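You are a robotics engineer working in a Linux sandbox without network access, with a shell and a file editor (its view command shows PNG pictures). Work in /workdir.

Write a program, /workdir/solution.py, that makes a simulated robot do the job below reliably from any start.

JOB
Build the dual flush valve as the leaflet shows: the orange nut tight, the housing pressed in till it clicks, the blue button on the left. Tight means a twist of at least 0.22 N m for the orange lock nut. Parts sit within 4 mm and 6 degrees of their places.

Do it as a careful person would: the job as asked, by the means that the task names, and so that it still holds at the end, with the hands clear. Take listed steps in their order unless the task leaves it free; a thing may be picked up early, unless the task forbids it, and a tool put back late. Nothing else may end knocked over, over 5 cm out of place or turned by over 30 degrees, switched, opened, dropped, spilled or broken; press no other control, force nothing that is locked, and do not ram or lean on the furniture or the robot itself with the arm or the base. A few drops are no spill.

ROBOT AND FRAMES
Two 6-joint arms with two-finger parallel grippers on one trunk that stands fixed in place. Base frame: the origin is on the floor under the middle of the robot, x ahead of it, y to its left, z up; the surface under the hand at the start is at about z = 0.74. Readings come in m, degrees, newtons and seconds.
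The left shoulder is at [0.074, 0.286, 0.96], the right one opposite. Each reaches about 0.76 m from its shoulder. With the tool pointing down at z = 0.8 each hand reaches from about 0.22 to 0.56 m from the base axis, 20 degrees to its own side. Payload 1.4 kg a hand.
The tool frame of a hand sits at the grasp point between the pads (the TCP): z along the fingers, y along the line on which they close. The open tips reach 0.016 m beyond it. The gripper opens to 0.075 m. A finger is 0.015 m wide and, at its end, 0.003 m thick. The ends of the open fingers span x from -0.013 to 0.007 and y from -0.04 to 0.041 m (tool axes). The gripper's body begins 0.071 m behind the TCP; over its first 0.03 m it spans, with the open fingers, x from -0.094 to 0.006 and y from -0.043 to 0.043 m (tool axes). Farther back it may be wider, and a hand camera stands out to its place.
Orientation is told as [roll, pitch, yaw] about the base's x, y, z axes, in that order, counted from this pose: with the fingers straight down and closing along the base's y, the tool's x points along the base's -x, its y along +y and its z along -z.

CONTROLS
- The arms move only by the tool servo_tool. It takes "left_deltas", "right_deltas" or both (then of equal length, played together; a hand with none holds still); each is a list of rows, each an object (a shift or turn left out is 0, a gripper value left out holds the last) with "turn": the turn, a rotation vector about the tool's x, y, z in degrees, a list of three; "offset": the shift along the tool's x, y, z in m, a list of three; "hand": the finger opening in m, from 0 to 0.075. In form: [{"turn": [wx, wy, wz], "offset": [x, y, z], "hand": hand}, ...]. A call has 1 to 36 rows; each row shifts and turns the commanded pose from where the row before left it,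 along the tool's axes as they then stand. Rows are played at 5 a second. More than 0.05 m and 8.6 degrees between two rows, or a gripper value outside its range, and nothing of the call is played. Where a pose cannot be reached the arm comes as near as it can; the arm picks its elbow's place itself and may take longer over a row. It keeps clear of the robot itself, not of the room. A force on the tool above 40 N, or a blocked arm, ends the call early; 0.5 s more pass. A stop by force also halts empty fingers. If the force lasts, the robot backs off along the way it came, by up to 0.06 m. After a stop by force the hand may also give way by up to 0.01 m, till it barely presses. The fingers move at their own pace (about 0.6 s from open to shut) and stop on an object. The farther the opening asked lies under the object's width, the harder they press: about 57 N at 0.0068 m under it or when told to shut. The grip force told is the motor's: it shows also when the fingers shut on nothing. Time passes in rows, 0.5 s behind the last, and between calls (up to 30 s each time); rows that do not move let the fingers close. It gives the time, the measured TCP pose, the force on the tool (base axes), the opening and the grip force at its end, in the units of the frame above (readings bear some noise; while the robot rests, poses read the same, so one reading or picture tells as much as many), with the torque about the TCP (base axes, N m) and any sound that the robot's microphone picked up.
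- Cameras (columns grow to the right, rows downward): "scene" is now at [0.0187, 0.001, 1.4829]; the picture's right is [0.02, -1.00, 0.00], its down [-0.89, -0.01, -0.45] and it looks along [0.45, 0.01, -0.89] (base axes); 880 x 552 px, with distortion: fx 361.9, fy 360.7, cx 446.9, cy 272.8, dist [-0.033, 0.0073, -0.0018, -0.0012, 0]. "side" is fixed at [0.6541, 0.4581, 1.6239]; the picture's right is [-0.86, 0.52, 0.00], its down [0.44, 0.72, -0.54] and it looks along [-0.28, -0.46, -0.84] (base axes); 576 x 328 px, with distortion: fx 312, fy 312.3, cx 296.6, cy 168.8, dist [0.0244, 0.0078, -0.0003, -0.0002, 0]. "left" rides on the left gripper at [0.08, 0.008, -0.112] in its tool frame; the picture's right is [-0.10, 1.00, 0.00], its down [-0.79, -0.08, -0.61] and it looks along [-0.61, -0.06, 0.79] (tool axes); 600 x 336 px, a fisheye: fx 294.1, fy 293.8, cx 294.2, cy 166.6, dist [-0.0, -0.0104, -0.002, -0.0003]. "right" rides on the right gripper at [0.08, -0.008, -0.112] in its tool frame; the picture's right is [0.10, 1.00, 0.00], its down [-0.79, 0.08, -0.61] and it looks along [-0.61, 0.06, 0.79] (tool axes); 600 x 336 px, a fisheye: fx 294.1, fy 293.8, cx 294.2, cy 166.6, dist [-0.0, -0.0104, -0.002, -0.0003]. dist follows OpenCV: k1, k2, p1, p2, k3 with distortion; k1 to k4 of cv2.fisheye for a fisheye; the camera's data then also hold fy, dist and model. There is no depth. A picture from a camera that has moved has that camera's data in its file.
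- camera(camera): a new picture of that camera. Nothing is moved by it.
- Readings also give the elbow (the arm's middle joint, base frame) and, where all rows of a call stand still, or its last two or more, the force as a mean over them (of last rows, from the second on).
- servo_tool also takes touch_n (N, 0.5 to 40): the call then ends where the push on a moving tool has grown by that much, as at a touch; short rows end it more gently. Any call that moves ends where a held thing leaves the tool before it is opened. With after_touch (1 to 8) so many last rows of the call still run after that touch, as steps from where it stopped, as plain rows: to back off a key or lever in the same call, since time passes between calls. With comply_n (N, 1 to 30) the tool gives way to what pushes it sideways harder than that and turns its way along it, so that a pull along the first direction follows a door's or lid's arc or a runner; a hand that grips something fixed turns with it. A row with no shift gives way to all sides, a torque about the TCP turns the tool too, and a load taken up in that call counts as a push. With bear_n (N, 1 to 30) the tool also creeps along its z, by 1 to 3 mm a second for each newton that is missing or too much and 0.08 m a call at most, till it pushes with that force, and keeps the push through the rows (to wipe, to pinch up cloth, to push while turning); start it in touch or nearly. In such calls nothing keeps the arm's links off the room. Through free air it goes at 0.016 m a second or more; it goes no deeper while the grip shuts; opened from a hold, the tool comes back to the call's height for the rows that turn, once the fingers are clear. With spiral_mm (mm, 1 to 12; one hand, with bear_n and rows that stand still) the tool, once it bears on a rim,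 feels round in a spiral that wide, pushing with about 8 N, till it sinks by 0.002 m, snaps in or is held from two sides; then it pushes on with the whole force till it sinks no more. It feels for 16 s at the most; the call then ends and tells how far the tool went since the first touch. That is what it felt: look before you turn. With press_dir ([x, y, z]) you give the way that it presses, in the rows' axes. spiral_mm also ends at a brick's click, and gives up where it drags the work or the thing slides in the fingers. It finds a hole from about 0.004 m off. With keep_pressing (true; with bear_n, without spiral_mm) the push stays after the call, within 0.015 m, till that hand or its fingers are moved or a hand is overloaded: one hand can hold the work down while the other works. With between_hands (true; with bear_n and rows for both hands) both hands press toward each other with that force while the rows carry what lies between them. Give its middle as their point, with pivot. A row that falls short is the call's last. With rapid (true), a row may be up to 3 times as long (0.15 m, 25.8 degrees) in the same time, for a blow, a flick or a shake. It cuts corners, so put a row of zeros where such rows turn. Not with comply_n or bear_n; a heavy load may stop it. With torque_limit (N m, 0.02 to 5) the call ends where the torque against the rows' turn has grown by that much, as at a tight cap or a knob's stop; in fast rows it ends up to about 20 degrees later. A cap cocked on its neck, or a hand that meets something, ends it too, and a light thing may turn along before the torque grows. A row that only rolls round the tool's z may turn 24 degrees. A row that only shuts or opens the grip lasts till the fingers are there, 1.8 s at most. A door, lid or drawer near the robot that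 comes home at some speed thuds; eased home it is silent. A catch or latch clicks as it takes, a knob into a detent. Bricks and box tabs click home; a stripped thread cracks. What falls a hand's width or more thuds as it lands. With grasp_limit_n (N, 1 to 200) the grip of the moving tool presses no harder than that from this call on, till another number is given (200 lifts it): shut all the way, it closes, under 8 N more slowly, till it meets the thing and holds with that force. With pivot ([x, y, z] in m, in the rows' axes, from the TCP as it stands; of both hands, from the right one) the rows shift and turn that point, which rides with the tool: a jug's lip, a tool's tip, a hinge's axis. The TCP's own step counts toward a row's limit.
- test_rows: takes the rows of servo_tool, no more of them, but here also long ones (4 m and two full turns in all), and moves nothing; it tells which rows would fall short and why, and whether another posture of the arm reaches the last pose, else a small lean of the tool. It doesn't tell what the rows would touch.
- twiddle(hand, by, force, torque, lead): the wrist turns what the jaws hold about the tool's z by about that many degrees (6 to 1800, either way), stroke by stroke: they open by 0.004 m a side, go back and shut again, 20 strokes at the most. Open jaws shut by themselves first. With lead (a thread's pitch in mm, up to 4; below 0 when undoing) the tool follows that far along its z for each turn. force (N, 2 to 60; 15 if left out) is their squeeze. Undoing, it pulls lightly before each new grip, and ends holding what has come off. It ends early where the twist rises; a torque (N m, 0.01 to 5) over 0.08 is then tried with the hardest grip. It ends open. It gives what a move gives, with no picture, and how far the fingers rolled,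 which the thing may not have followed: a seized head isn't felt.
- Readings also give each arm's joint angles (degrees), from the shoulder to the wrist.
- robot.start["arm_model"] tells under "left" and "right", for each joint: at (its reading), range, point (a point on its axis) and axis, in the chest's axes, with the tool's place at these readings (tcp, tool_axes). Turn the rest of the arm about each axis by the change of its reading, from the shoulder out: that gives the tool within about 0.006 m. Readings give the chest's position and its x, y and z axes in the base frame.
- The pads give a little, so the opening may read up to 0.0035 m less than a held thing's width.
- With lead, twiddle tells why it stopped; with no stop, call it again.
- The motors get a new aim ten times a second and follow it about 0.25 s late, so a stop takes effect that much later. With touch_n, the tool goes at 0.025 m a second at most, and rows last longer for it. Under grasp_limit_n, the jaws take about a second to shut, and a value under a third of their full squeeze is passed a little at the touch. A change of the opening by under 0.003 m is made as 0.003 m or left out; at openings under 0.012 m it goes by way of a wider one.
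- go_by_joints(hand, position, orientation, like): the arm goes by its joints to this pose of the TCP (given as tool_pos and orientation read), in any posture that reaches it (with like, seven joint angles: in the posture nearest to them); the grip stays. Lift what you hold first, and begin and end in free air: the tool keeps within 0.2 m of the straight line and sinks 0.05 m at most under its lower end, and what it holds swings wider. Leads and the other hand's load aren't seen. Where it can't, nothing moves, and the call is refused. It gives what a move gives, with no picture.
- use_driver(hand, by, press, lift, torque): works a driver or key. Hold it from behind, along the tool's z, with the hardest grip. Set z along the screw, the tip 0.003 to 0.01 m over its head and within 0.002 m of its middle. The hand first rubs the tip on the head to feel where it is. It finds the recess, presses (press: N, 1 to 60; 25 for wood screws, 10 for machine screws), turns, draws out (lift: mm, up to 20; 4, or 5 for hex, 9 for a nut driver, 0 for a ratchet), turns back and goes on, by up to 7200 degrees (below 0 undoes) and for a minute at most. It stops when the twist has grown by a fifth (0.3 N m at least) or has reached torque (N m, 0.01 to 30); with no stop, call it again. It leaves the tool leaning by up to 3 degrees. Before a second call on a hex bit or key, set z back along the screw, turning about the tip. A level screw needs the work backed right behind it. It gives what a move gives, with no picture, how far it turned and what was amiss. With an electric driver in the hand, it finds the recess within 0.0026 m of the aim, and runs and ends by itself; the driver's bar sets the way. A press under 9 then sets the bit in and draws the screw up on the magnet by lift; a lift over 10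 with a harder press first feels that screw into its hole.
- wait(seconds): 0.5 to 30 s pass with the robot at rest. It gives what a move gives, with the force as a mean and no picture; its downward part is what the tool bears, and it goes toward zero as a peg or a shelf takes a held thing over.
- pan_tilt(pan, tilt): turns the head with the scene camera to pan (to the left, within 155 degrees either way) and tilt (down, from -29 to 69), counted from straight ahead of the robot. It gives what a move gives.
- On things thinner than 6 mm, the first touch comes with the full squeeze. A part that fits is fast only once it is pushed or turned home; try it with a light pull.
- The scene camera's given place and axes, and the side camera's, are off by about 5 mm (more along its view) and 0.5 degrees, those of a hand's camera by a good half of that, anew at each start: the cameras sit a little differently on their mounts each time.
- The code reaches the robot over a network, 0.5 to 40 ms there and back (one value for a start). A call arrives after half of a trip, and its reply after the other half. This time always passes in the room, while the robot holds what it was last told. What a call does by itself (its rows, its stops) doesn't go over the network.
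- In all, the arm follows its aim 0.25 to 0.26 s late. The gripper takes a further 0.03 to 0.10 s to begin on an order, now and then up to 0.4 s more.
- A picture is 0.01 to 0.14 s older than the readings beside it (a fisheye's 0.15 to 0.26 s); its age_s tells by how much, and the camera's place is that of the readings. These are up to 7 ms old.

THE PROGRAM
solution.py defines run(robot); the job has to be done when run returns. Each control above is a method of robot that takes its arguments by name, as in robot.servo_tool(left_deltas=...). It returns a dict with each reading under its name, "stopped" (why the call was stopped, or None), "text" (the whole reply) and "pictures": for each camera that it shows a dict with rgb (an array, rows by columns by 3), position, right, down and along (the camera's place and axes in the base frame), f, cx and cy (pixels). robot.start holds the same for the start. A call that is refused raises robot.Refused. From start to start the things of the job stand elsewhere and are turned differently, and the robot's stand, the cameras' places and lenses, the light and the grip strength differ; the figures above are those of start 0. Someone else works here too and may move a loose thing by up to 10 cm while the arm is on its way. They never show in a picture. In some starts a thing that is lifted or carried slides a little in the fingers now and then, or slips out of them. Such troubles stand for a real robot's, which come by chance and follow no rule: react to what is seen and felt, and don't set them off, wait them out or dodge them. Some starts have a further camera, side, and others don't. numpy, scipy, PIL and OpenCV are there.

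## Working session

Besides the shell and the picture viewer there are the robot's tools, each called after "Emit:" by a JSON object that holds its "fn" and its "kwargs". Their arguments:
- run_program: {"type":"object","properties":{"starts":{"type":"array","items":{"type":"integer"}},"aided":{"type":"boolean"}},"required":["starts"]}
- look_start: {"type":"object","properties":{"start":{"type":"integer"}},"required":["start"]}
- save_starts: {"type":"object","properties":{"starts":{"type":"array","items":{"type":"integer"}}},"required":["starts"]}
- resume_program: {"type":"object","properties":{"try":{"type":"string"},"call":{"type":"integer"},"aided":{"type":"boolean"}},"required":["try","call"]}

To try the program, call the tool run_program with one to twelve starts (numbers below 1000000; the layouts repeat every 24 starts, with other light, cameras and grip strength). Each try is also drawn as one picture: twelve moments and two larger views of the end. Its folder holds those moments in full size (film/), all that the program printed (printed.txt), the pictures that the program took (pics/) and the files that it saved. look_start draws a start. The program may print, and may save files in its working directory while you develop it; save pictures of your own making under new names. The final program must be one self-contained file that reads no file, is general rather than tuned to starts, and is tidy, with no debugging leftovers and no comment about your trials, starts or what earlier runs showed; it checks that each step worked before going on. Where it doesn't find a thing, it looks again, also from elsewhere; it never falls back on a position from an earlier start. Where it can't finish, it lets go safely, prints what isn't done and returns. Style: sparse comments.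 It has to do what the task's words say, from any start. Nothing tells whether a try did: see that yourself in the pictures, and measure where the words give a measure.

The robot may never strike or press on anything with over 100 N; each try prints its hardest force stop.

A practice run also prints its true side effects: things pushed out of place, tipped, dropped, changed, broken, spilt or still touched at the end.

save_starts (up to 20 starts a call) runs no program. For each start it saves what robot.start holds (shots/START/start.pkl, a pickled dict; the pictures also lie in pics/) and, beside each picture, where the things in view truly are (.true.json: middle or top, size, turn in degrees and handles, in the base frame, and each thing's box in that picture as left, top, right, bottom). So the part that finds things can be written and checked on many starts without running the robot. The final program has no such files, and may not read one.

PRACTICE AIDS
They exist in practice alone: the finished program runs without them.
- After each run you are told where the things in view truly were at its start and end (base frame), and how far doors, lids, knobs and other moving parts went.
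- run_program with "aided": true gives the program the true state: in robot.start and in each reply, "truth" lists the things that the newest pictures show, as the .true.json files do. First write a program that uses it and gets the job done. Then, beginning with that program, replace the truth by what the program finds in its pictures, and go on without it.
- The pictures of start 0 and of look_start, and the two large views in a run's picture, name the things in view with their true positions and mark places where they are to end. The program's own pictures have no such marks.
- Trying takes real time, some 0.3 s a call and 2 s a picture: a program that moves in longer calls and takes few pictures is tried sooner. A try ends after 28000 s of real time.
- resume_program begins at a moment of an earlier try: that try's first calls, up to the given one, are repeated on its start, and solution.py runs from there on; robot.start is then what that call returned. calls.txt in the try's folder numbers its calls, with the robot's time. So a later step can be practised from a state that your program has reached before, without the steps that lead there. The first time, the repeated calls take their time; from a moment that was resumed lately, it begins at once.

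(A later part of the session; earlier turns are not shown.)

```bash
cd /workdir; cat src/i_job.py
```

```text
# ---------------------------------------------------------------- setting parts

LIGHT_PUSH, FAINT_PUSH = 6, 3
RETRIES = np.array([(0, 0, 0), (0, 0, 0), (1, 0.6, 0), (-1, 0.6, 0), (0, -1.15, 0),
                    (0, 0, 0), (-1, -0.6, 0), (1, -0.6, 0), (0, 1.15, 0)])


class Fitter(Eyes):
    """Takes parts and puts them in their places."""

    def lose(self, part):
        if part.parent in self.arms:
            part.parent.held = None
        if part.pressed:
            part.attach(self.scene.outlet, part.pose)
        else:
            for other in [other for other in self.parts if part in (other, other.parent)]:
                other.parent = None

    def fetch(self, part):
        scene = self.scene
        plan = plan_setting(scene, part) or plan_setting(scene, part, 1.0)
        if not plan and scene.threaded(part):
            plan = plan_grasp(scene, part, [part.pose], 10 * MM, 0.6)
        plan = plan or plan_grasp(scene, part, list(berths(scene, part)), HOVER, 1.0, TILTS + ODD_TILTS)
        if not plan:
            self.lose(part)
            raise Trouble("there is no way to grip it")
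        self.pick(part, *plan)

    def pick(self, part, arm, tool, width):
        part.tried.append((arm, tool))
        hold, lift = inv(part.pose) @ tool, arm.headroom(tool, 110 * MM)
        low = min(apply(part.pose, part.shape.skin)[:, 2].max() - (tool @ CONTACT)[2, 3] + 18 * MM, 50 * MM)
        first = next((h for h in np.arange(lift, low, -20 * MM) if in_view(part, raised(tool, h) @ arm.mount)), low)
        arm.opening, arm.clicked = min(width + TAKE_GAP, OPEN), False
        self.go(arm, raised(tool, lift))
        if first < lift:
            arm.glide(raised(tool, first), HERE)
        for shift, height in ((2.5, low), (1.3, 1.5 * MM), (1.3, None)):
            if self.look([arm], {part: lying_spread(part, shift)}, [part]):
                self.lose(part)
                raise Trouble("it is not where it was")
            tool = steady(part, hold, tool)
            if height:
                arm.glide(raised(tool, height), HERE)
        arm.settle(tool @ CONTACT, CONTACT, within(1.2, 1.0, 2.5, 8 if part.symmetry == ROUND else 2.5), 10)
        arm.set_fingers(0, 8, grasp_limit_n=part.squeeze)
        if not 0.6 * width < arm.width < width + (1.5 if part.soft else 3) * MM:
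            raise Trouble("the fingers missed it")
        arm.held = part
        part.attach(arm, part.pose)
        part.local[1, 3] -= (part.local @ pose((hold @ CONTACT)[:3, 3]))[1, 3]
        if not self.scene.threaded(part):
            arm.rise(lift)
        self.watch(part, [arm], True)

    def watch(self, part, arms, doubt=False):
        """Looks at a held part and, with both cameras, at its guides; gives those that are not seen."""
        if part.parent.width < 5 * MM:
            raise Trouble("it has slipped out")
        free = {part: held_spread(part), **self.on_seats(part.guides if len(arms) > 1 else ())}
        missing = self.look(arms, free, free if doubt else ())
        if part in missing:
            raise Misfit("it cannot be made out in the fingers")
        return missing

    def observe(self, part, tools):
        """Brings the other hand's camera to where it sees the part meet its guides."""
        scene, arm, observer = self.scene, part.parent, part.parent.other
        place = tools[0] @ part.local
        rim = part.shape.skin[part.shape.skin[:, 2] < 12 * MM]
        points = apply(place, np.vstack([rim, rim - 14 * MM * UP]))
        screens = [(gripper_solid(round(arm.width / MM)), inv(tools[0]))]
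        screens += [(p.shape, inv(p.pose)) for p in self.parts if p.parent and p is not part and p not in part.guides]
        own = unit((place[:3, 3] - (tools[0] @ arm.mount)[:3, 3])[:2])

        def cost(eye, azimuth):
            hidden = np.any([s.hides(apply(t, eye), apply(t, points), MM) for s, t in screens], axis=0).mean()
            ray = place[:3, 3] - eye
            return 3 * hidden + 3 * (heading(azimuth)[:2] @ own) ** 2 + 8 * np.linalg.norm(ray) + 2 * (unit(ray)[2] + 0.5) ** 2

        observer.opening = OPEN
        around, space = Space(scene, observer), Space(scene, observer)
        postures = [arm.q] + [q for q in (arm.solve(tool, 0) for tool in tools) if q is not None]
        around.rival = np.vstack([Space.outline(arm, q, OPEN) for q in postures])
        for distances in ((0.21, 0.25, 0.3), (0.35, 0.42)):
            for q in islice(viewpoint(around, place[:3, 3], distances, (45, 55, 65, 75), cost), 8):
                path = space.route(q)
                if path is not None:
                    return observer.follow(path)
        return self.park(observer)

    def present(self, part):
        """Carries the held part over its guides, and gives the turn about its axis that suits the arm."""
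        arm, mouth = part.parent, self.scene.mouth(part)
        if self.scene.threaded(part):
            self.observe(part, [arm.pose, raised(arm.pose, part.bottom - part.level), raised(arm.pose, HOVER)])
            self.watch(part, self.arms, True)
            return inv(mouth) @ part.spun_like(mouth, part.pose)
        depth = part.entry - part.bottom - part.drop
        tool = plan_hold(Space(self.scene, arm, False), part, raised(mouth, -depth), depth + 20 * MM)
        if tool is None:
            raise Misfit("it cannot be set in as it is held")
        tools = [raised(tool, depth), tool, raised(tool, arm.headroom(tool, depth + HOVER))]
        spin = inv(mouth) @ tools[0] @ part.local
        self.go(arm, tools[2])
        self.observe(part, tools)
        return spin

    def align(self, part, track, gate):
        """Brings the part just over a gate, on the line along which the shoulder alone will lower it."""
        scene, arm, upset = self.scene, part.parent, 0
        weights = within(part.play, 2, 2, yaw_play(part))
        for looks in range(8):
            mouth = scene.mouth(part)
            missing = self.watch(part, self.arms, looks == 0 or upset)
            loose = [guide for guide in part.guides if guide.wobbly and gate == part.entry]
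            unfit = any(guide in missing or len(loose) > 1 and not scene.seated(guide) for guide in loose)
            pushed = loose and looks and not upset and np.hypot(*gap(mouth, scene.mouth(part))[:2]) > 4 * MM
            upset = (upset + 1) * bool(unfit or pushed)
            if upset > 2:
                raise Misfit("its guides are not in place")
            if upset:
                arm.rise(gate + 18 * MM - part.level)
                continue
            down = arm.jacobian(part.local[:3, 3])[:3, 1]
            weights[:2, 2] = -down[:2] / down[2] * weights[0, 0]
            goal = pose(down / down[2] * 5 * MM) @ track(gate)
            above = part.pose[2, 3] - goal[2, 3]
            if arm.miss(goal, part.local, weights) < 1 + 0.12 * looks:
                break
            if above > 6 * MM:
                arm.glide(raised(goal, 1 * MM if above < 22 * MM else 14 * MM), part.local)
            if above < 22 * MM:
                arm.settle(goal, part.local, 1.25 * weights, 10 if part.span else 6)

    def plunge(self, part, gate):
        """Lowers the part into a gate by the shoulder alone, so that no other joint jerks."""
        arm = part.parent
        for _ in range(2):
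            sink = (part.level - gate + 4 * MM) / -arm.jacobian(part.local[:3, 3])[2, 1]
            if sink > 0.25 * DEG:
                aims = np.tile(arm.aim, (4, 1))
                aims[:, 1] = max(arm.aim[1], arm.q[1] + arm.lags[1, 1]) + np.linspace(0, sink, 4)
                arm.command(aims)

    def drive(self, part, track, floor, hardest):
        """Slides the part down its track to this height, pushing harder while it sticks."""
        arm, push, gained, aside = part.parent, 0, 0, np.zeros(3)
        for _ in range(30):
            before = part.level
            if before < floor + 0.5 * MM or push > hardest or part.latched:
                break
            if part.joins and push > LIGHT_PUSH:
                aside[:2] = np.clip(aside[:2] + 0.5 * (track(before) - part.pose)[:2, 3], -10 * MM, 10 * MM)
            step = 9 * MM if gained > 0.5 and not part.snug and before > floor + 11 * MM else 3.5 * MM
            arm.glide(pose(aside) @ track(before - step), part.local, 4 * MM, push, rest=2)
            gained = (before - part.level) / step
            push = push + 3 if gained < 0.35 else max(push - 3 * (gained > 0.9 and not part.snug), 0)
        arm.relax()

    def thread(self, part, track, gate, floor):
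        """Takes the part through a gate and on toward floor."""
        for offset in RETRIES[:None if part.span else 5] * part.play * MM:
            self.align(part, lambda level: pose(offset) @ track(level), gate)
            self.plunge(part, gate)
            self.drive(part, track, floor, FAINT_PUSH if part.joins else LIGHT_PUSH)
            if part.latched:
                return
            self.watch(part, self.arms, True)
            centred = np.linalg.norm((part.pose - self.scene.mouth(part))[:2, 3]) < 1.3 * MM
            if part.past(gate + 1.7 * MM * (part.snug and centred)):
                return
            part.parent.glide(track(gate + 8 * MM), part.local)
        raise Misfit("it does not go in")

    def press(self, part, track):
        """Sends a push fit or a latch home."""
        for hardest, slack in ((30, 0), (30, 1 * MM)) if part.joins else ((18, 1.3 * MM), (30, 3 * MM)):
            self.drive(part, track, part.bottom - 14 * MM, hardest)
            if not part.latched:
                self.watch(part, self.arms, True)
            if part.latched or -(slack if part.joins else 4 * MM) < part.level - part.bottom < slack:
                part.pressed = True
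                return
        raise Misfit("it does not go home")

    def centre(self, part, track):
        arm, weights = part.parent, within(1, 4, 1.5, 2 * yaw_play(part))
        for _ in range(3):
            goal = track(max(part.level, part.bottom + 0.5 * MM))
            if arm.miss(goal, part.local, weights) > 1:
                arm.glide(goal, part.local)
                arm.settle(goal, part.local, weights, 3)
                self.watch(part, self.arms)

    def insert(self, part):
        def track(level):
            return self.scene.course(part, level) @ spin

        spin = self.present(part)
        for gate, floor in zip(part.gates, np.r_[part.gates[1:] + 7 * MM, part.bottom + part.drop]):
            if not (part.past(gate) or part.latched):
                self.thread(part, track, gate, floor)
            elif part.level > floor + 1.5 * MM and not part.snug:
                self.drive(part, track, floor, LIGHT_PUSH + 3)
        if (part.snug or part.joins) and not part.pressed:
            self.press(part, track)
        if part.joins:
            return self.scene.join(part)
        if not part.drop:
            self.centre(part, track)
        if not self.scene.threaded(part):
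            raise Trouble("it has come off its guides")
        self.release(part)

    def let_go(self, part, parent, lift):
        arm = part.parent
        space, width = Space(self.scene, arm, False), max(arm.width, part.grips[0][1] * MM)
        gaps = [gap for gap in (18 * MM, 12 * MM) if space.clearance(arm.q, width + gap, False) > 2 * MM]
        arm.held = None
        part.attach(parent, part.pose)
        arm.set_fingers(width + max(gaps + [GIVE_GAP]))
        arm.rise(lift)

    def release(self, part):
        """Lets the part go on its guides, and looks how far down it has come to rest."""
        def trial(level):
            part.attach(base, raised(seat, level - part.bottom))
            return trust(scene.fit(pictures, {part: seated_spread(part, 0.7)}), part) + 0.04 * (level == part.bottom), level

        scene, base = self.scene, self.scene.base(part)
        off = np.clip(gap(part.pose, scene.home(part))[:2], -2 * part.sway[0] * MM, 2 * part.sway[0] * MM)
        levels = np.arange(part.bottom, part.bottom + max(part.level - part.bottom + 1.5 * MM, MM), 4 * MM)
        self.let_go(part, base, min(part.entry - part.bottom + HOVER, 100 * MM))
        pictures = self.shoot(self.arms)
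        if base in self.parts:
            part.attach(base, scene.home(part))
            self.digest(pictures, self.on_seats([base]), [base])
        seat = pose((*off * (not part.wobbly and not part.drop), 0)) @ scene.home(part)
        trial(max(map(trial, levels))[1])
        if self.digest(pictures, {part: seated_spread(part, 0.5)}, [part]):
            self.lose(part)
        elif abs(part.pose[2, 3] - seat[2, 3]) < 2.2 * MM:
            part.attach(base, raised(part.pose, seat[2, 3] - part.pose[2, 3]))

    def set_aside(self, part):
        """Puts the held part down on a free spot of the board."""
        scene, arm = self.scene, part.parent
        arm.rise(HOVER)
        space = Space(scene, arm, False)
        tools = (plan_hold(space, part, place, HOVER) for place in berths(scene, part))
        tool = next((tool for tool in tools if tool is not None), None)
        if tool is None:
            tool = anyhow(space, part, free_spots(scene, part))
        place = tool @ part.local
        self.go(arm, raised(tool, HOVER))
        self.look([arm], {part: held_spread(part)}, [part])
        arm.glide(raised(place, 5 * MM), part.local)
        arm.settle(raised(place, 5 * MM), part.local, within(3, 2, 0.8, 5))
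        self.drive(part, lambda level: raised(place, level + BOARD_Z - place[2, 3]), place[2, 3] - BOARD_Z - 2 * MM, 0)
        self.let_go(part, scene.board, 80 * MM)
        part.local = level(part.shape, part.local)
        if 5.5 * DEG < lean_of(part.pose) and abs(lean_of(part.pose) - 90 * DEG) > 5.5 * DEG:
            self.lose(part)


def anyhow(space, part, spots):
    """A plain pose of the tool that lays the part down, however it is held."""
    arm = space.arm
    for spot, tilt in product(spots, np.radians([20, 40, 0])):
        turn = attitude(np.arctan2(spot[1] - 0.3 * SIDE[arm.hand], spot[0]), tilt)
        tool = laid(apply(part.local, part.shape.skin), turn, spot)
        if fits(space, tool, arm.width, min(arm.width + GIVE_GAP, OPEN), HOVER, 0.6) is not None:
            return tool
    raise Trouble("there is no place to put it down")


def in_view(part, camera):
    _, down, ahead = apply(inv(camera) @ part.pose, part.shape.middle)
    return abs(down) < 0.5 * ahead


def yaw_play(part):
    return 20 if part.symmetry == ROUND else np.degrees(part.play * MM / part.shape.skin[:, 1].max()) * 1.2


def steady(part, hold, tool):
    """The tool's pose for this hold on the part, leaving out any turn of a round part about its axis."""
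    if part.symmetry != ROUND:
        return part.pose @ hold
    return part.pose @ upright((0, 0, 0), yaw_of(inv(part.pose) @ tool @ inv(hold))) @ hold
```

```bash
cd /workdir; cat src/j_run.py src/h_eyes.py
```

```text
# ---------------------------------------------------------------- the job

NUT_WIDTH, PITCH, NUT_HOME, SWING = 57.4 * MM, 2 * MM, 23.9 * MM, 18 * MM
TIGHT, ENOUGH = 0.42, 0.3
TWIST_PER_TURN = 0.04 / DEG
MOST_SETBACKS = 45


class Job(Fitter):
    setbacks = 0

    def sweep(self, nut):
        """Arm, tilt and the first and last azimuth of the longest stroke with which the nut can be turned."""
        plans, azimuths = [], np.radians(np.arange(150, -151, -10))
        for arm, tilt in product(self.arms, np.radians([40, 46, 52])):
            space, run = Space(self.scene, arm, False, {nut: None}), []
            for azimuth in azimuths:
                q = arm.solve(nut_hold(nut, azimuth, tilt), 2)
                free = q is not None and awkward(q) < 1.2 and min(space.clearance(q, w, False) for w in (NUT_WIDTH, OPEN)) > 1.5 * MM
                run = (run + [(azimuth, awkward(q))])[-13:] if free else []
                if len(run) > 3:
                    plans.append((np.mean(run, axis=0)[1] - 0.2 * len(run), arm, tilt, run[0][0], azimuth))
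        if not plans:
            raise Trouble("there is no room to turn it")
        return min(plans, key=lambda plan: plan[0])[1:]

    def swing(self, nut, arm, tilt, azimuth):
        """Takes the open fingers round to this azimuth, measures the nut's height and puts them on it."""
        arm.opening = OPEN
        if np.linalg.norm(arm.pose[:3, 3] - nut.pose[:3, 3]) < 45 * MM:
            arm.glide(raised(arm.pose, SWING), HERE, rest=1)
        else:
            self.go(arm, raised(nut_hold(nut, azimuth, tilt), arm.headroom(nut_hold(nut, azimuth, tilt), 100 * MM)))
            self.look([arm])
        arm.glide(raised(nut_hold(nut, azimuth, tilt), SWING) @ CONTACT, CONTACT)
        self.scene.loosen((0, 0), (0.3, 0.7))
        self.look([arm], {nut: spread(nut.pose, (0.2, 0.2, 1.0, 0, 0, 0), nut.pose[:3, 3])})
        arm.glide(nut_hold(nut, azimuth, tilt), HERE)
        arm.settle(nut_hold(nut, azimuth, tilt) @ CONTACT, CONTACT, within(2, 1.3, 3, 8), 4)

    def stroke(self, nut, arm, angle, squeeze, idle):
        """Turns the nut clockwise, near its end in small steps; gives the twists met beyond the idle ones."""
        arm.set_fingers(0, 8, grasp_limit_n=squeeze)
        if abs(arm.width - NUT_WIDTH) > 4 * MM:
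            raise Trouble("the fingers missed it")
        frame, turned, twists = inv(arm.pose) @ nut.pose, 0, [0]
        while turned < angle - DEG and not is_tight(twists):
            near = nut.level < NUT_HOME + 1.8 * MM or twists[-1] > 0.15
            step = np.clip((TIGHT - twists[-1]) / TWIST_PER_TURN + DEG, 3 * DEG, 10 * DEG) if near else angle / 2
            turned = min(turned + step, angle)
            arm.glide(nut.pose @ upright((0, 0, 0), -turned), frame, push=2 if squeeze > 12 else 1, rest=2)
            twists.append(arm.torque[2] - np.median(idle or arm.torque[2]))
            if twists[-1] < 0.12:
                idle.append(arm.torque[2])
        arm.relax()
        arm.set_fingers(OPEN, 5)
        nut.attach(self.scene.outlet, raised(nut.pose, -PITCH * turned / (2 * np.pi)))
        return twists

    def back_off(self, nut, arm, tilt, azimuth):
        """Turns a nut that binds a little way back."""
        self.swing(nut, arm, tilt, azimuth)
        arm.set_fingers(0, 8, grasp_limit_n=28)
        arm.glide(nut.pose @ upright((0, 0, 0), 35 * DEG), inv(arm.pose) @ nut.pose)
        arm.set_fingers(OPEN)

    def tighten(self, nut, _):
        arm, tilt, first, last = self.sweep(nut)
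        idle, levels = [], []
        for _ in range(int(20 * 120 * DEG / (first - last)) + 15):
            self.swing(nut, arm, tilt, first)
            levels.append(nut.level)
            slow = len(levels) > 4 and levels[-5] - levels[-1] < PITCH * (first - last) / np.pi
            twists = self.stroke(nut, arm, first - last, 28 if slow or nut.level < NUT_HOME + 1.8 * MM else 14, idle)
            if is_tight(twists) and nut.level < NUT_HOME + 2.5 * MM:
                arm.rise(110 * MM)
                print("The nut is tight: %.2f N m beyond the idle twist." % max(twists))
                return
            if is_tight(twists):
                self.back_off(nut, arm, tilt, last)
        raise Trouble("it does not get tight")

    def install(self, part, attempt):
        scene, allowed = self.scene, min(2.4 + 0.3 * attempt, 3.6) * MM
        for arm in self.arms:
            if arm.held not in (None, part):
                self.set_aside(arm.held)
        if part.parent not in self.arms:
            self.locate([part], part)
            if not part.parent:
                raise Trouble("it was not found")
            if scene.seated(part, allowed):
                return
            if not scene.threaded(part):
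                self.repair([guide for guide in part.guides if guide.wobbly], attempt > 0)
            self.fetch(part)
        self.insert(part)
        if not (part.joins or scene.seated(part, allowed)):
            raise Trouble("it is not in its place")

    def repair(self, parts, doubt, allowed=3.6 * MM):
        """Sets those of these parts again that have left their seats; gives whether there were any."""
        placed = [part for part in parts if part.parent]
        for part in self.inspect(placed) if doubt and placed else ():
            self.lose(part)
        amiss = [part for part in parts if not self.scene.seated(part, allowed)]
        for part in amiss:
            self.persist(self.install, part, 6)
        return bool(amiss)

    def recover(self, part, regrip):
        """Brings both hands into a clear state."""
        for arm in self.arms:
            if arm.held and arm.width < 5 * MM:
                self.lose(arm.held)
            if not arm.held:
                if arm.opening < 5 * MM:
                    arm.set_fingers(arm.width + TAKE_GAP)
                if arm.pose[2, 3] < BOARD_Z + 0.22:
                    arm.rise(70 * MM)
        if regrip and part.parent in self.arms:
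            if self.scene.threaded(part):
                self.release(part)
            else:
                self.set_aside(part)

    def persist(self, step, part, tries):
        for attempt in range(min(tries, MOST_SETBACKS - self.setbacks)):
            try:
                return step(part, attempt)
            except Trouble as trouble:
                print("The %s: %s." % (part.name, trouble))
                self.setbacks += 1
                regrip = isinstance(trouble, Misfit) or attempt % 3 == 2 or attempt == tries - 1
            for _ in range(3):
                with suppress(Trouble):
                    self.recover(part, regrip)
                    break
        raise Trouble("the %s could not be finished" % part.name)

    def build(self, todo):
        nut = self.parts[5]
        for _ in range(3):
            with suppress(Trouble):
                self.calibrate()
                self.locate(self.parts)
                break
        for part in list(self.parts):
            self.persist(self.install, part, 9)
            if part is nut:
                self.persist(self.tighten, nut, 4)
            if part.joins:
                self.persist(self.install, part.joins, 9)
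            todo.remove(part.name)
        todo.append("last check of housing and buttons")
        if all(self.repair(self.parts[-3:], True, allowed * MM) for allowed in (2.4, 2.8, 3.2, 3.6)):
            raise Trouble("the upper parts do not stay in place")
        todo.pop()


def nut_hold(nut, azimuth, tilt):
    """The tool's pose on the nut's rim, with the fingertips above the sockets."""
    return pose((*nut.pose[:2, 3], BOARD_Z + max(nut.level + 16 * MM, 46.5 * MM)), attitude(azimuth, tilt)) @ inv(CONTACT)


def is_tight(twists):
    return twists[-1] >= TIGHT or (len(twists) > 4 and min(twists[-4:]) > ENOUGH)


def run(robot):
    job = Job(robot)
    todo = [part.name for part in job.parts]
    try:
        job.build(todo)
        print("The valve is built.")
    except Trouble as trouble:
        print("Stopped: %s. Not done: %s." % (trouble, ", ".join(todo)))
    for arm in job.arms + job.arms:
        with suppress(Trouble):
            job.park(arm)
# ---------------------------------------------------------------- looking around

# Where each arm looks, from the outlet and toward its own side, and from which azimuth.
SURVEY = (((0, 0), -45), ((-0.14, 0.22), 0), ((-0.02, 0.25), 15), ((0.1, 0.22), 0), ((-0.1, 0.36), 0), ((-0.02, 0.12), -75))
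WIDER = (((-0.18, 0.04), -40), ((0.07, 0.06), -25), ((0.02, 0.42), 30), ((-0.12, 0.1), -100))
STANDING = [(0, 0, 0)]
FALLEN = [(0, 90, 0), (0, 180, 0), (90, 0, 0)]
SURE, FAINT = 0.3, 0.15


class Eyes:
    """Moves the arms through free space and keeps the scene up to date."""

    def __init__(self, robot):
        self.scene = Scene(robot)
        self.arms, self.parts = self.scene.arms, self.scene.parts
        self.lost, self.surveys = set(self.arms), 0

    def go(self, arm, tool):
        q = arm.solve(tool, 0.2)
        if q is None:
            raise Misfit("the %s arm does not reach" % arm.hand)
        self.park(arm.other)
        for margin in (TRAVEL_GAP, TRAVEL_GAP / 2):
            path = Space(self.scene, arm).route(q, margin)
            if path is not None:
                return arm.follow(path)
        raise Trouble("no free way for the %s arm" % arm.hand)

    def park(self, arm):
        home = arm.solve(pose((0.30, 0.36 * SIDE[arm.hand], 1.02), attitude(0, 45 * DEG)))
        path = Space(self.scene, arm).route(home) if np.abs(home - arm.q).max() > 5 * DEG else None
        if path is not None:
            arm.follow(path)

    def calibrate(self):
        for arm in self.arms + self.arms:
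            self.park(arm)
        for arm in self.arms:
            shots = []
            for opening in (0.04, OPEN):
                arm.set_fingers(opening)
                shots.append(self.scene.shoot(arm))
            self.scene.fit_mount(arm, shots)

    def shoot(self, arms):
        pictures = [self.scene.shoot(arm) for arm in arms]
        self.scene.age()
        for picture in pictures:
            if picture.arm in self.lost and self.scene.sight(picture):
                self.lost.remove(picture.arm)
        return [prepare(picture) for picture in pictures if picture.arm not in self.lost]

    def digest(self, pictures, free, doubted=()):
        """Takes in the pictures; gives those of the free parts that are not about where they were thought to be."""
        scene = self.scene
        fit = scene.fit(pictures, free)
        agreements = [scene.agreement(fit, picture) for picture in pictures]
        if any([scene.mend(*pair) for pair in zip(pictures, agreements) if pair[1] < SOUND]):
            fit = scene.fit(pictures, free)
        for part in free:
            so_far = trust(fit, part)
            if so_far < (0.55 if part in doubted else 0.27) and self.reconsider(part, pictures, free[part], so_far):
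                fit = scene.fit(pictures, free)
        missing = [part for part in free if trust(fit, part) < FAINT]
        if missing:
            fit = scene.fit(pictures, {part: free[part] for part in free if part not in missing})
        scene.accept(fit)
        return missing

    def reconsider(self, part, pictures, sizes, so_far):
        """Searches more widely for the part, and moves it if it shows clearly better elsewhere."""
        def attempt(sizes, tries):
            fit = scene.fit(pictures, {part: sizes}, tries)
            results.append((trust(fit, part), fit))

        scene, kept, results = self.scene, part.local, []
        perched = part.wobbly and part.parent is scene.outlet
        attempt(16 * seated_spread(part) if perched else 4 * sizes, 250)
        if perched and scene.misplaced(part) > MM:
            part.attach(scene.outlet, scene.home(part))
            attempt(seated_spread(part), 30)
        if part.parent in self.arms and max(so_far, results[0][0]) < 0.45:
            for angle in np.radians([-12, 12, -25, 25, -38, 38, -52, 52, -68, 68]):
                part.local = CONTACT @ pose(r=rot((0, angle, 0))) @ inv(CONTACT) @ kept
                attempt(spread(part.parent.pose @ CONTACT, (3, 0.5, 3, 1.5, 6, 1.5), part.pose[:3, 3]), 50)
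        part.local, (best, fit) = kept, max(results, key=lambda result: result[0])
        if best > max(so_far + 0.06, 0.22):
            part.follow(fit)
        return part.local is not kept

    def look(self, arms, free=None, doubted=()):
        return self.digest(self.shoot(arms), free or {}, doubted)

    def on_seats(self, parts):
        """Spreads for seated parts. Wobbly ones that are about upright have come to rest on their seats."""
        for part in parts:
            if part.wobbly and self.scene.seated(part, 2.5 * MM):
                part.attach(self.scene.outlet, self.scene.home(part))
        return {part: seated_spread(part) for part in parts}

    def aim_camera(self, arm, target, azimuth, distances=(0.36, 0.4), slopes=(15, 25, 35, 45)):
        def cost(eye, way):
            return 4 * (way - azimuth) ** 2 + 3 * np.linalg.norm(eye - target) + 4 * abs(np.linalg.norm((eye - target)[:2]) - 0.2)

        arm.opening = OPEN
        space = Space(self.scene, arm)
        paths = map(space.route, islice(viewpoint(space, target, distances, slopes, cost), 6))
        path = next((path for path in paths if path is not None), None)
        return path is not None and arm.follow(path)

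    def view(self, arm, target, azimuth):
        pictures = self.shoot([arm]) if self.aim_camera(arm, target, azimuth) else []
        if pictures:
            self.digest(pictures, {})
        return pictures

    def inspect(self, parts):
        """Looks at seated parts from both sides; gives those that are not there."""
        target = np.mean([apply(part.pose, part.shape.middle) for part in parts], axis=0)
        for arm in self.arms:
            self.park(arm)
        arms = [arm for arm in self.arms if self.aim_camera(arm, target, -45 * DEG * SIDE[arm.hand], (0.25, 0.3), (45, 55, 65))]
        if not arms:
            raise Trouble("it cannot be looked at")
        return self.look(arms, self.on_seats(parts), parts)

    def survey(self):
        """Pictures of the whole board, from other places each time."""
        pictures, turn = [], (0, 25, -25)[self.surveys % 3]
        self.scene.blind = True
        try:
            for arm in self.arms:
                side = SIDE[arm.hand]
                self.park(arm.other)
                for (x, y), azimuth in SURVEY + WIDER * (self.surveys > 0):
                    pictures += self.view(arm, apply(self.scene.board.pose, (x, y * side, 0)), (azimuth + turn) * side * DEG)
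            self.park(self.arms[1])
        finally:
            self.scene.blind, self.surveys = False, self.surveys + 1
        if self.lost:
            raise Trouble("the outlet was not found")
        return [mask_board(picture) for picture in pictures]

    def known(self, but):
        """Shapes and places, in the board's frame, of the other things that stand somewhere."""
        back = inv(self.scene.board.pose)
        things = [self.scene.board, self.scene.outlet] + [p for p in self.parts if p.parent and p.parent not in self.arms]
        return [(thing.shape, back @ thing.pose) for thing in things if thing is not but] + [(TRUNK, back), (LEAFLET_FOOT, HERE)]

    def identify(self, pictures, wanted):
        """Checks the loose parts and looks for those whose place is not known; the wanted one may be on its guides."""
        scene = self.scene
        for part in self.parts:
            if part.parent is scene.board and refine(part, part.local, pictures, self.known(part))[0] < SURE:
                part.parent = None
        for part in sorted(self.parts, key=lambda part: (part.tint in ("pale", "grey"), -part.height)):
            if part.parent:
                continue
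            known, found = self.known(part), (0.0, None)
            for at in HOLDERS if "leg" in part.name else ():
                place = pose(np.r_[at, 0] * MM)
                if found[0] < SURE and not overlaps(part.shape, place, known):
                    found = refine(part, place, pictures, known)
            for rests in (STANDING, FALLEN[:2 if part.symmetry == ROUND else 3]):
                if found[0] < SURE:
                    found = max(found, search(part, pictures, known, rests), key=lambda result: result[0])
            if found[0] > FAINT:
                part.parent, part.local = scene.board, level(part.shape, found[1])
            if part is wanted and found[0] < SURE and all(guide.parent for guide in part.guides):
                places = [scene.course(part, height) for height in np.arange(part.bottom, part.entry + 5 * MM, 6 * MM)]
                score, place = max((refine(part, inv(scene.board.pose) @ place, pictures, known, False) for place in places),
                                   key=lambda result: result[0])
                if score > max(found[0], FAINT):
                    part.attach(scene.base(part), scene.board.pose @ place)

    def locate(self, parts, wanted=None):
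        for _ in range(3):
            if not all(part.parent for part in parts):
                self.identify(self.survey(), wanted)


def level(shape, place):
    """The place made exactly upright and put on the ground, if it nearly is so."""
    if lean_of(place) > 5.5 * DEG:
        return place
    return upright((*place[:2, 3], ground(apply(place, shape.middle))), yaw_of(place))


def lying_spread(part, shift):
    on_ground = lean_of(part.local) < 0.1 * DEG and part.level < 1 * MM
    sizes = (shift, shift, 0.5, 0, 0, 4) if on_ground else (shift, shift, 0.7 * shift, 3, 3, 3)
    return spread(upright(apply(part.pose, part.shape.middle)), sizes, part.pose[:3, 3])


def held_spread(part):
    turns = (0.6, 0.7, 0.6) if part.squeeze > 40 else (1.5, 4, 1.5)
    return spread(part.parent.pose @ CONTACT, (2, 0.5, 2, *turns), part.pose[:3, 3])


def seated_spread(part, height=0.1):
    shift, lean = part.sway
    return spread(part.pose, (shift, shift, height, lean, lean, 2 * lean), part.pose[:3, 3])
```

```bash
cd /workdir; cat src/e_scene.py
```

```text
# ---------------------------------------------------------------- what is known of the scene

def spread(centre, sizes, origin):
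    """Nudges of a frame at origin that shift and turn it about the pose centre by these mm and degrees."""
    r = centre[:3, :3]
    swing = np.cross(r.T, origin - centre[:3, 3]).T
    return np.block([[r, swing], [np.zeros((3, 3)), r]]) * (np.array(sizes) * np.repeat([MM, DEG], 3))


class Fixture:
    def __init__(self, shape, state):
        self.shape, self.state, self.parent = shape, state, None

    @property
    def pose(self):
        return upright((self.state[0], self.state[1], BOARD_Z), self.state[2])


ROUND = 24


class Part:
    """A part rides on its parent: the board, the outlet, another part or an arm. Measures are given in mm and N.

    seat: its place in the outlet's frame; gates: its heights there when it meets a guide; grips: rows of height,
    width and the azimuths from which the fingers may come, the best first; play: how far it may miss its guides;
    sway: how far it may shift and lean at rest; drop: how far over its seat it is let go; span: how far from its
    middle it is guided; snug: a push fit; wobbly: may stay leaning when pushed; joins: what it makes with its
    guide once it has latched.
    """

    def __init__(self, name, shape, tint, symmetry, seat, gates, grips, guides=(), play=0.8, sway=(0.4, 0.7),
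                 drop=0, squeeze=18, span=0, snug=False, wobbly=False, joins=None):
        self.name, self.shape, self.tint, self.symmetry = name, shape, tint, symmetry
        self.seat, self.gates, self.drop = pose(np.array(seat) * MM), np.atleast_1d(gates) * MM, drop * MM
        self.entry, self.bottom, self.height = self.gates[0], self.seat[2, 3], shape.skin[:, 2].max()
        self.grips, self.guides, self.play, self.sway, self.squeeze = grips, guides, play, sway, squeeze
        self.span, self.snug, self.soft, self.wobbly, self.joins = span * MM, snug, squeeze < 8, wobbly, joins
        self.pressed, self.tried = False, []
        self.parent = self.local = None

    @property
    def pose(self):
        return self.parent.pose @ self.local

    @property
    def level(self):
        """How high its foot is over the board."""
        return self.pose[2, 3] - BOARD_Z

    @property
    def latched(self):
        return self.joins and self.parent.clicked

    @property
    def strain(self):
        """How the fingers squash it, if it is soft."""
        if not (self.soft and isinstance(self.parent, Arm)):
            return HERE
        across = self.local[1, :3]
        return pose(r=np.eye(3) + np.outer(across, across) * min(self.parent.width / MM / self.grips[0][1] - 1, 0))

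    def past(self, gate):
        """Whether both ends of its foot are well through a gate."""
        return self.level + abs(self.pose[2, 1]) * self.span < gate - (3.5 if self.joins else 2.5) * MM

    def spins(self, place):
        return [place @ upright((0, 0, 0), 2 * np.pi * k / self.symmetry) for k in range(self.symmetry)]

    def spun_like(self, place, other):
        """The place turned, as far as the part's symmetry allows, like the other pose."""
        return max(self.spins(place), key=lambda spun: spun[:3, 0] @ other[:3, 0])

    def attach(self, parent, world):
        self.parent, self.local = parent, inv(parent.pose) @ world

    def follow(self, fit):
        self.local = inv(fit.poses.get(self.parent, self.parent.pose)) @ fit.poses[self]


def valve_parts():
    """The parts in the leaflet's order."""
    around, across, square = range(0, 360, 15), (90, 270), (0, 90, 180, 270)
    seal = Part("red seal", seal_shape(), "red", ROUND, (0, 0, 30.8), 70, [(15, 24, around)], squeeze=5, snug=True)
    tube = Part("overflow tube", tube_shape(), "grey", ROUND, (0, 0, 45.8), 70, [(g, 20, around) for g in (55, 68)],
                squeeze=30, snug=True)
    green = Part("green float", float_shape(20), "green", ROUND, (0, 0, 51.5), 125.8, [(14, 35, around)], [tube])
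    blue = Part("blue float", float_shape(30), "blue", ROUND, (0, 0, 71.5), 125.8, [(18, 35, around)], [tube])
    cage = Part("cage", cage_shape(), "pale", ROUND, (0, 0, 35.5), 101.5, [(75, 43, around)], [blue], 0.7)
    nut = Part("orange nut", nut_shape(), "orange", ROUND, (0, 0, 35.5), 102.5, [(19, 57.4, around)], [cage], 0.6)
    legs = [Part(name, leg_shape(), "pale", ROUND, (0, y, 19), 34.8, [(g, 12, around) for g in (85, 110)],
                 sway=(0.04, 0.2), wobbly=True) for name, y in (("left leg", SOCKET_Y), ("right leg", -SOCKET_Y))]
    on_legs = {"guides": legs, "play": 0.55, "sway": (0.4, 0.2), "span": SOCKET_Y, "wobbly": True}
    bridge = Part("bridge", bridge_shape(), "pale", 2, (0, 0, 140.6), 155, [(g, 32, across) for g in (9, 12)],
                  squeeze=35, **on_legs)
    top = Part("bridge with housing", housing_shape(bridge_shape(), 3.4), "grey", 2, (0, 0, 140.6), 155,
               [(23.4, 34, across), (23.4, 60, (0, 180))], squeeze=45, **on_legs)
    housing = Part("button housing", housing_shape(Shape(), 0), "grey", 2, (0, 0, 144), 151.5,
                   [(20, 34, across), (20, 60, (0, 180))], [bridge], 0.45, (1.5, 0.7), squeeze=45, span=21, joins=top)
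    buttons = [Part(tint + " button", button_shape(dot), tint, 4, (0, y, 130), (156, 142),
                    [(g, 23, square) for g in (40, 43.5, 47)], [top], 0.6, drop=8, squeeze=25)
               for tint, dot, y in (("blue", 6.5, POCKET_Y), ("green", 3.5, -POCKET_Y))]
    return [seal, tube, green, blue, cage, nut, *legs, bridge, housing, *buttons]


SOUND = 0.42


class Scene:
    """One Kalman filter over both arms' errors and the places of board and outlet."""

    def __init__(self, robot):
        self.robot = robot
        self.state = np.r_[np.zeros(2 * ERRORS), 0.46, 0.03, 0, 0.46, 0.03, 0]
        self.arms = [Arm(robot, hand, self.state[ERRORS * i:][:ERRORS]) for i, hand in enumerate(HANDS)]
        self.arms[0].other, self.arms[1].other = self.arms[::-1]
        self.cov = block_diag(*(arm.prior() for arm in self.arms), np.zeros((6, 6)))
        self.board, self.outlet = Fixture(board_shape(), self.state[-6:-3]), Fixture(outlet_shape(), self.state[-3:])
        self.anchors = self.arms + [self.board, self.outlet]
        self.parts, self.blind = valve_parts(), True
        self.loosen((60, 2), (1, 0.3))

    def loosen(self, together, apart, play=0):
        """Allows for board and outlet having moved by these mm and degrees, and for more play in the joints."""
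        for sizes, who in ((together, [[1, 1], [1, 1]]), (apart, [[0, 0], [0, 1]])):
            self.cov[-6:, -6:] += np.kron(who, np.diag([sizes[0] * MM, sizes[0] * MM, sizes[1] * DEG]) ** 2)
        for i in range(2):
            self.cov[ERRORS * i:, ERRORS * i:][PLAY, PLAY] += np.diag(play * PLAY_SPREAD) ** 2

    def shoot(self, arm):
        picture = Picture(self.robot.camera(camera=arm.hand)["pictures"][arm.hand])
        picture.arm, picture.width, picture.mount = arm, arm.width, arm.mount
        q = inverse(arm.hand, picture.told @ inv(arm.told_mount))
        arm.q = arm.q if q is None else q
        picture.camera = inv(self.board.pose) @ arm.pose @ arm.mount
        return picture

    def age(self):
        """Forgets the play of the joints as far as they have moved."""
        keep, fresh = np.ones(len(self.state)), np.zeros(len(self.state))
        for i, arm in enumerate(self.arms):
            share = np.exp(-np.abs(arm.q - arm.q_seen) / (12 * DEG) - 0.02)
            keep[ERRORS * i:][PLAY], fresh[ERRORS * i:][PLAY] = share, (1 - share ** 2) * PLAY_SPREAD ** 2
            arm.q_seen = arm.q
        self.state *= keep
        self.cov = self.cov * np.outer(keep, keep) + np.diag(fresh)
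        self.loosen((0.05, 0.02), (0.05, 0.03))

    def _nudges(self, change):
        """How a change of the state would nudge the anchors."""
        before, kept = [a.pose for a in self.anchors], self.state.copy()
        self.state += change
        after = [a.pose for a in self.anchors]
        self.state[:] = kept
        return np.concatenate([gap(a, b) for a, b in zip(after, before)])

    def screens(self, things, place):
        out = [(thing, thing.shape, place(thing), 1 * MM) for thing in things]
        return out + [(arm, gripper_solid(round(arm.width / MM)), place(arm), 1.5 * MM) for arm in self.arms]

    def fit(self, pictures, free=None, tries=60):
        """Fits board, outlet and the free parts, each with its spread, to new pictures. Nothing is taken over yet."""
        free = free or {}
        values, vectors = np.linalg.eigh(self.cov)
        root = vectors * np.sqrt(np.maximum(values, 0))
        u, s, vt = np.linalg.svd(np.array([self._nudges(1e-3 * c) for c in root.T]).T / 1e-3, full_matrices=False)
        things = self.anchors + list(free)
        known = [self.board, self.outlet] + [part for part in self.parts if part.parent]
        start = {thing: thing.pose for thing in self.anchors}

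        def world(thing, x):
            base = start[thing] if thing in start else world(thing.parent, x) @ thing.local
            return nudge(base, x[6 * things.index(thing):][:6]) if thing in things else base

        terms = []
        for picture in pictures:
            def place(thing, arm=picture.arm):
                strain = getattr(thing, "strain", HERE)
                return lambda x: inv(world(arm, x) @ arm.mount) @ world(thing, x) @ strain
            screens = self.screens(known, place)
            for thing in things[2:]:
                others = [screen[1:] for screen in screens if screen[0] is not thing]
                terms.append(Term(picture, thing.shape, place(thing), others, thing=thing))
        fit = Fit(terms, block_diag((u * s)[:, :18], *free.values()), tries)
        fit.gain, fit.poses = root @ vt[:18].T, {thing: world(thing, fit.x) for thing in things}
        return fit

    def accept(self, fit):
        self.state += fit.gain @ fit.z[:18]
        self.cov -= fit.gain @ (np.eye(18) - inv(fit.info)[:18, :18]) @ fit.gain.T
        for thing in fit.poses:
            if thing.parent:
                thing.follow(fit)
        for term in fit.terms:
            term.picture.camera = inv(fit.poses[self.board]) @ fit.poses[term.picture.arm] @ term.picture.arm.mount

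    def fit_mount(self, arm, pictures):
        """Finds how the camera sits from pictures of the fingers."""
        terms = [Term(picture, finger_edges(picture.width), lambda x: inv(nudge(arm.told_mount, x))) for picture in pictures]
        fit = Fit(terms, np.repeat([3 * MM, 0.3 * DEG], 3))
        arm.mount = nudge(arm.told_mount, fit.x)
        return fit.support > 0.5

    def mouth(self, part):
        """The part's pose as it meets its guides, where these stand now."""
        if not part.guides:
            return self.outlet.pose @ pose((*part.seat[:2, 3], part.entry))
        tops = np.array([apply(guide.pose, guide.height * UP) for guide in part.guides])
        yaw = yaw_of(self.outlet.pose)
        if len(tops) == 2:
            yaw = np.arctan2(tops[1, 0] - tops[0, 0], tops[0, 1] - tops[1, 1])
        elif part.symmetry != ROUND:
            yaw += wrap(yaw_of(part.guides[0].pose) - yaw, np.pi)
        return upright((*tops.mean(0)[:2], BOARD_Z + part.entry), yaw) @ pose((*part.seat[:2, 3], 0))

    def course(self, part, level):
        """Where the part belongs at this height on its way from its guides' mouth to its seat."""
        place, begin = raised(self.mouth(part), level - part.entry), part.entry - 3 * MM
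        run = min(8 * MM if any(guide.wobbly for guide in part.guides) else 40 * MM, begin - part.bottom)
        share = 1 if part.pressed else np.clip((begin - level) / run, 0, 1)
        return nudge(place, share * gap(self.outlet.pose @ part.seat, place) * (1, 1, 0, 0, 0, not part.drop))

    def base(self, part):
        """What carries the part once it is seated."""
        return part.guides[0] if part.drop else self.outlet

    def home(self, part):
        """The part's pose on its seat, turned about as it is now."""
        frame, base = self.outlet.pose, self.base(part)
        if base is not self.outlet:
            frame = base.spun_like(base.pose, frame) @ inv(base.seat)
        return part.spun_like(frame @ part.seat, part.pose)

    def join(self, part):
        """Replaces a latched part and its guide by the one thing that they now make."""
        whole, at = part.joins, self.parts.index(part)
        whole.attach(part.parent, raised(part.pose, whole.bottom - part.bottom))
        part.parent.held = whole
        self.parts[at - 1:at + 1] = [whole]

    def threaded(self, part):
        """Whether the part is on its guides."""
        if not all(guide.parent for guide in part.guides):
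            return False
        near = np.hypot(*gap(part.pose, self.course(part, part.level))[:2]) < 20 * MM and lean_of(part.pose) < 14 * DEG
        return part.pressed or near and part.level > part.bottom - 8 * MM and part.past(part.entry)

    def misplaced(self, part):
        """How far the part's foot or top is from its seat."""
        ends = np.array([[0, 0, 0.7 * part.height * bool(part.drop), 1], [0, 0, min(part.height, 80 * MM), 1]])
        off = (part.pose - self.home(part)) @ ends.T
        return max(np.hypot(*off[:2]).max(), abs(off[2, 0]))

    def seated(self, part, allowed=3.6 * MM):
        return part.parent is self.base(part) and self.misplaced(part) < allowed and part.pressed == part.snug and not part.joins

    def agreement(self, fit, picture):
        """How well the picture shows board and outlet where the fit has laid them; 1 if it shows little of them."""
        things = (self.board, self.outlet)
        return fit.backing(*things, picture=picture) if fit.count(*things, picture=picture) > 60 else 1.0

    def mend(self, picture, agreement):
        """Searches more widely in a picture that does not agree with the scene."""
        kept = self.cov.copy()
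        self.loosen((3, 1), (2, 2), 3)
        fit = self.fit([picture], tries=400)
        if max(agreement + 0.07, 0.33) < self.agreement(fit, picture) < 1:
            self.accept(fit)
            return True
        self.cov = kept.copy()
        self.loosen((10, 1), (50, 12))
        if agreement < 0.3 and self.sight(picture):
            return True
        self.cov = kept
        return False

    def sight(self, picture):
        """Finds the outlet by its yellow strip."""
        arm, kept, best = picture.arm, (self.state.copy(), self.cov.copy()), (0.0, None)
        ends = (STRIP + [[0, 30, 0], [0, -30, 0]]) * MM

        def expected(change):
            self.state += change
            pixels = picture.project(apply(inv(arm.pose @ arm.mount) @ self.outlet.pose, ends)).ravel()
            self.state -= change
            return pixels

        for pixels in strip_ends(picture, arm.pose @ arm.mount):
            for _ in range(4):
                here = expected(0)
                slopes = np.array([expected(step) - here for step in 1e-5 * np.eye(len(self.state))]).T / 1e-5
                gain = self.cov @ slopes.T @ inv(slopes @ self.cov @ slopes.T + 9 * np.eye(4))
                self.state[:] = kept[0] + gain @ (pixels.ravel() - here + slopes @ (self.state - kept[0]))
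            self.cov -= gain @ slopes @ self.cov
            fit = self.fit([picture], tries=200)
            if fit.count(self.outlet) > 120 and fit.backing(self.outlet) > max(best[0], 0.4):
                self.accept(fit)
                best = fit.backing(self.outlet), (self.state.copy(), self.cov.copy(), picture.camera)
            self.state[:], self.cov = kept[0], kept[1].copy()
        if best[1]:
            self.state[:], self.cov, picture.camera = best[1]
        return best[1] is not None


def strip_ends(picture, camera):
    """For each yellow patch of about the strip's size, the pixels of its left and right end."""
    red, green, blue = np.moveaxis(picture.rgb, 2, 0)
    yellow = (np.minimum(red, green) - blue) / (np.maximum(red, green) + 20)
    raised = yellow - cv2.morphologyEx(yellow, cv2.MORPH_OPEN, np.ones((25, 25), np.uint8))
    labels, count = ndimage.label((raised > 0.2) & (green > 0.65 * red) & (red > 0.8 * green))
    for label in 1 + np.flatnonzero(np.bincount(labels.ravel())[1:] > 40):
        pixels = np.argwhere(labels == label)[:, ::-1]
        rays = picture.rays(pixels) @ camera[:3, :3].T
        spots = camera[:3, 3] + rays * ((BOARD_Z + STRIP[2] * MM - camera[2, 3]) / np.minimum(rays[:, 2:], -0.1))
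        middle = spots.mean(0)
        sizes, axes = np.linalg.eigh(np.cov(spots[:, :2].T))
        width, length = np.sqrt(12 * np.abs(sizes))
        if 0.04 < length < 0.08 and 0.005 < width < 0.018 and middle[0] < 0.62:
            half = np.r_[axes[:, 1], 0] * np.sign(axes[1, 1]) * length / 2
            yield picture.project(apply(inv(camera), [middle + half, middle - half]))
```

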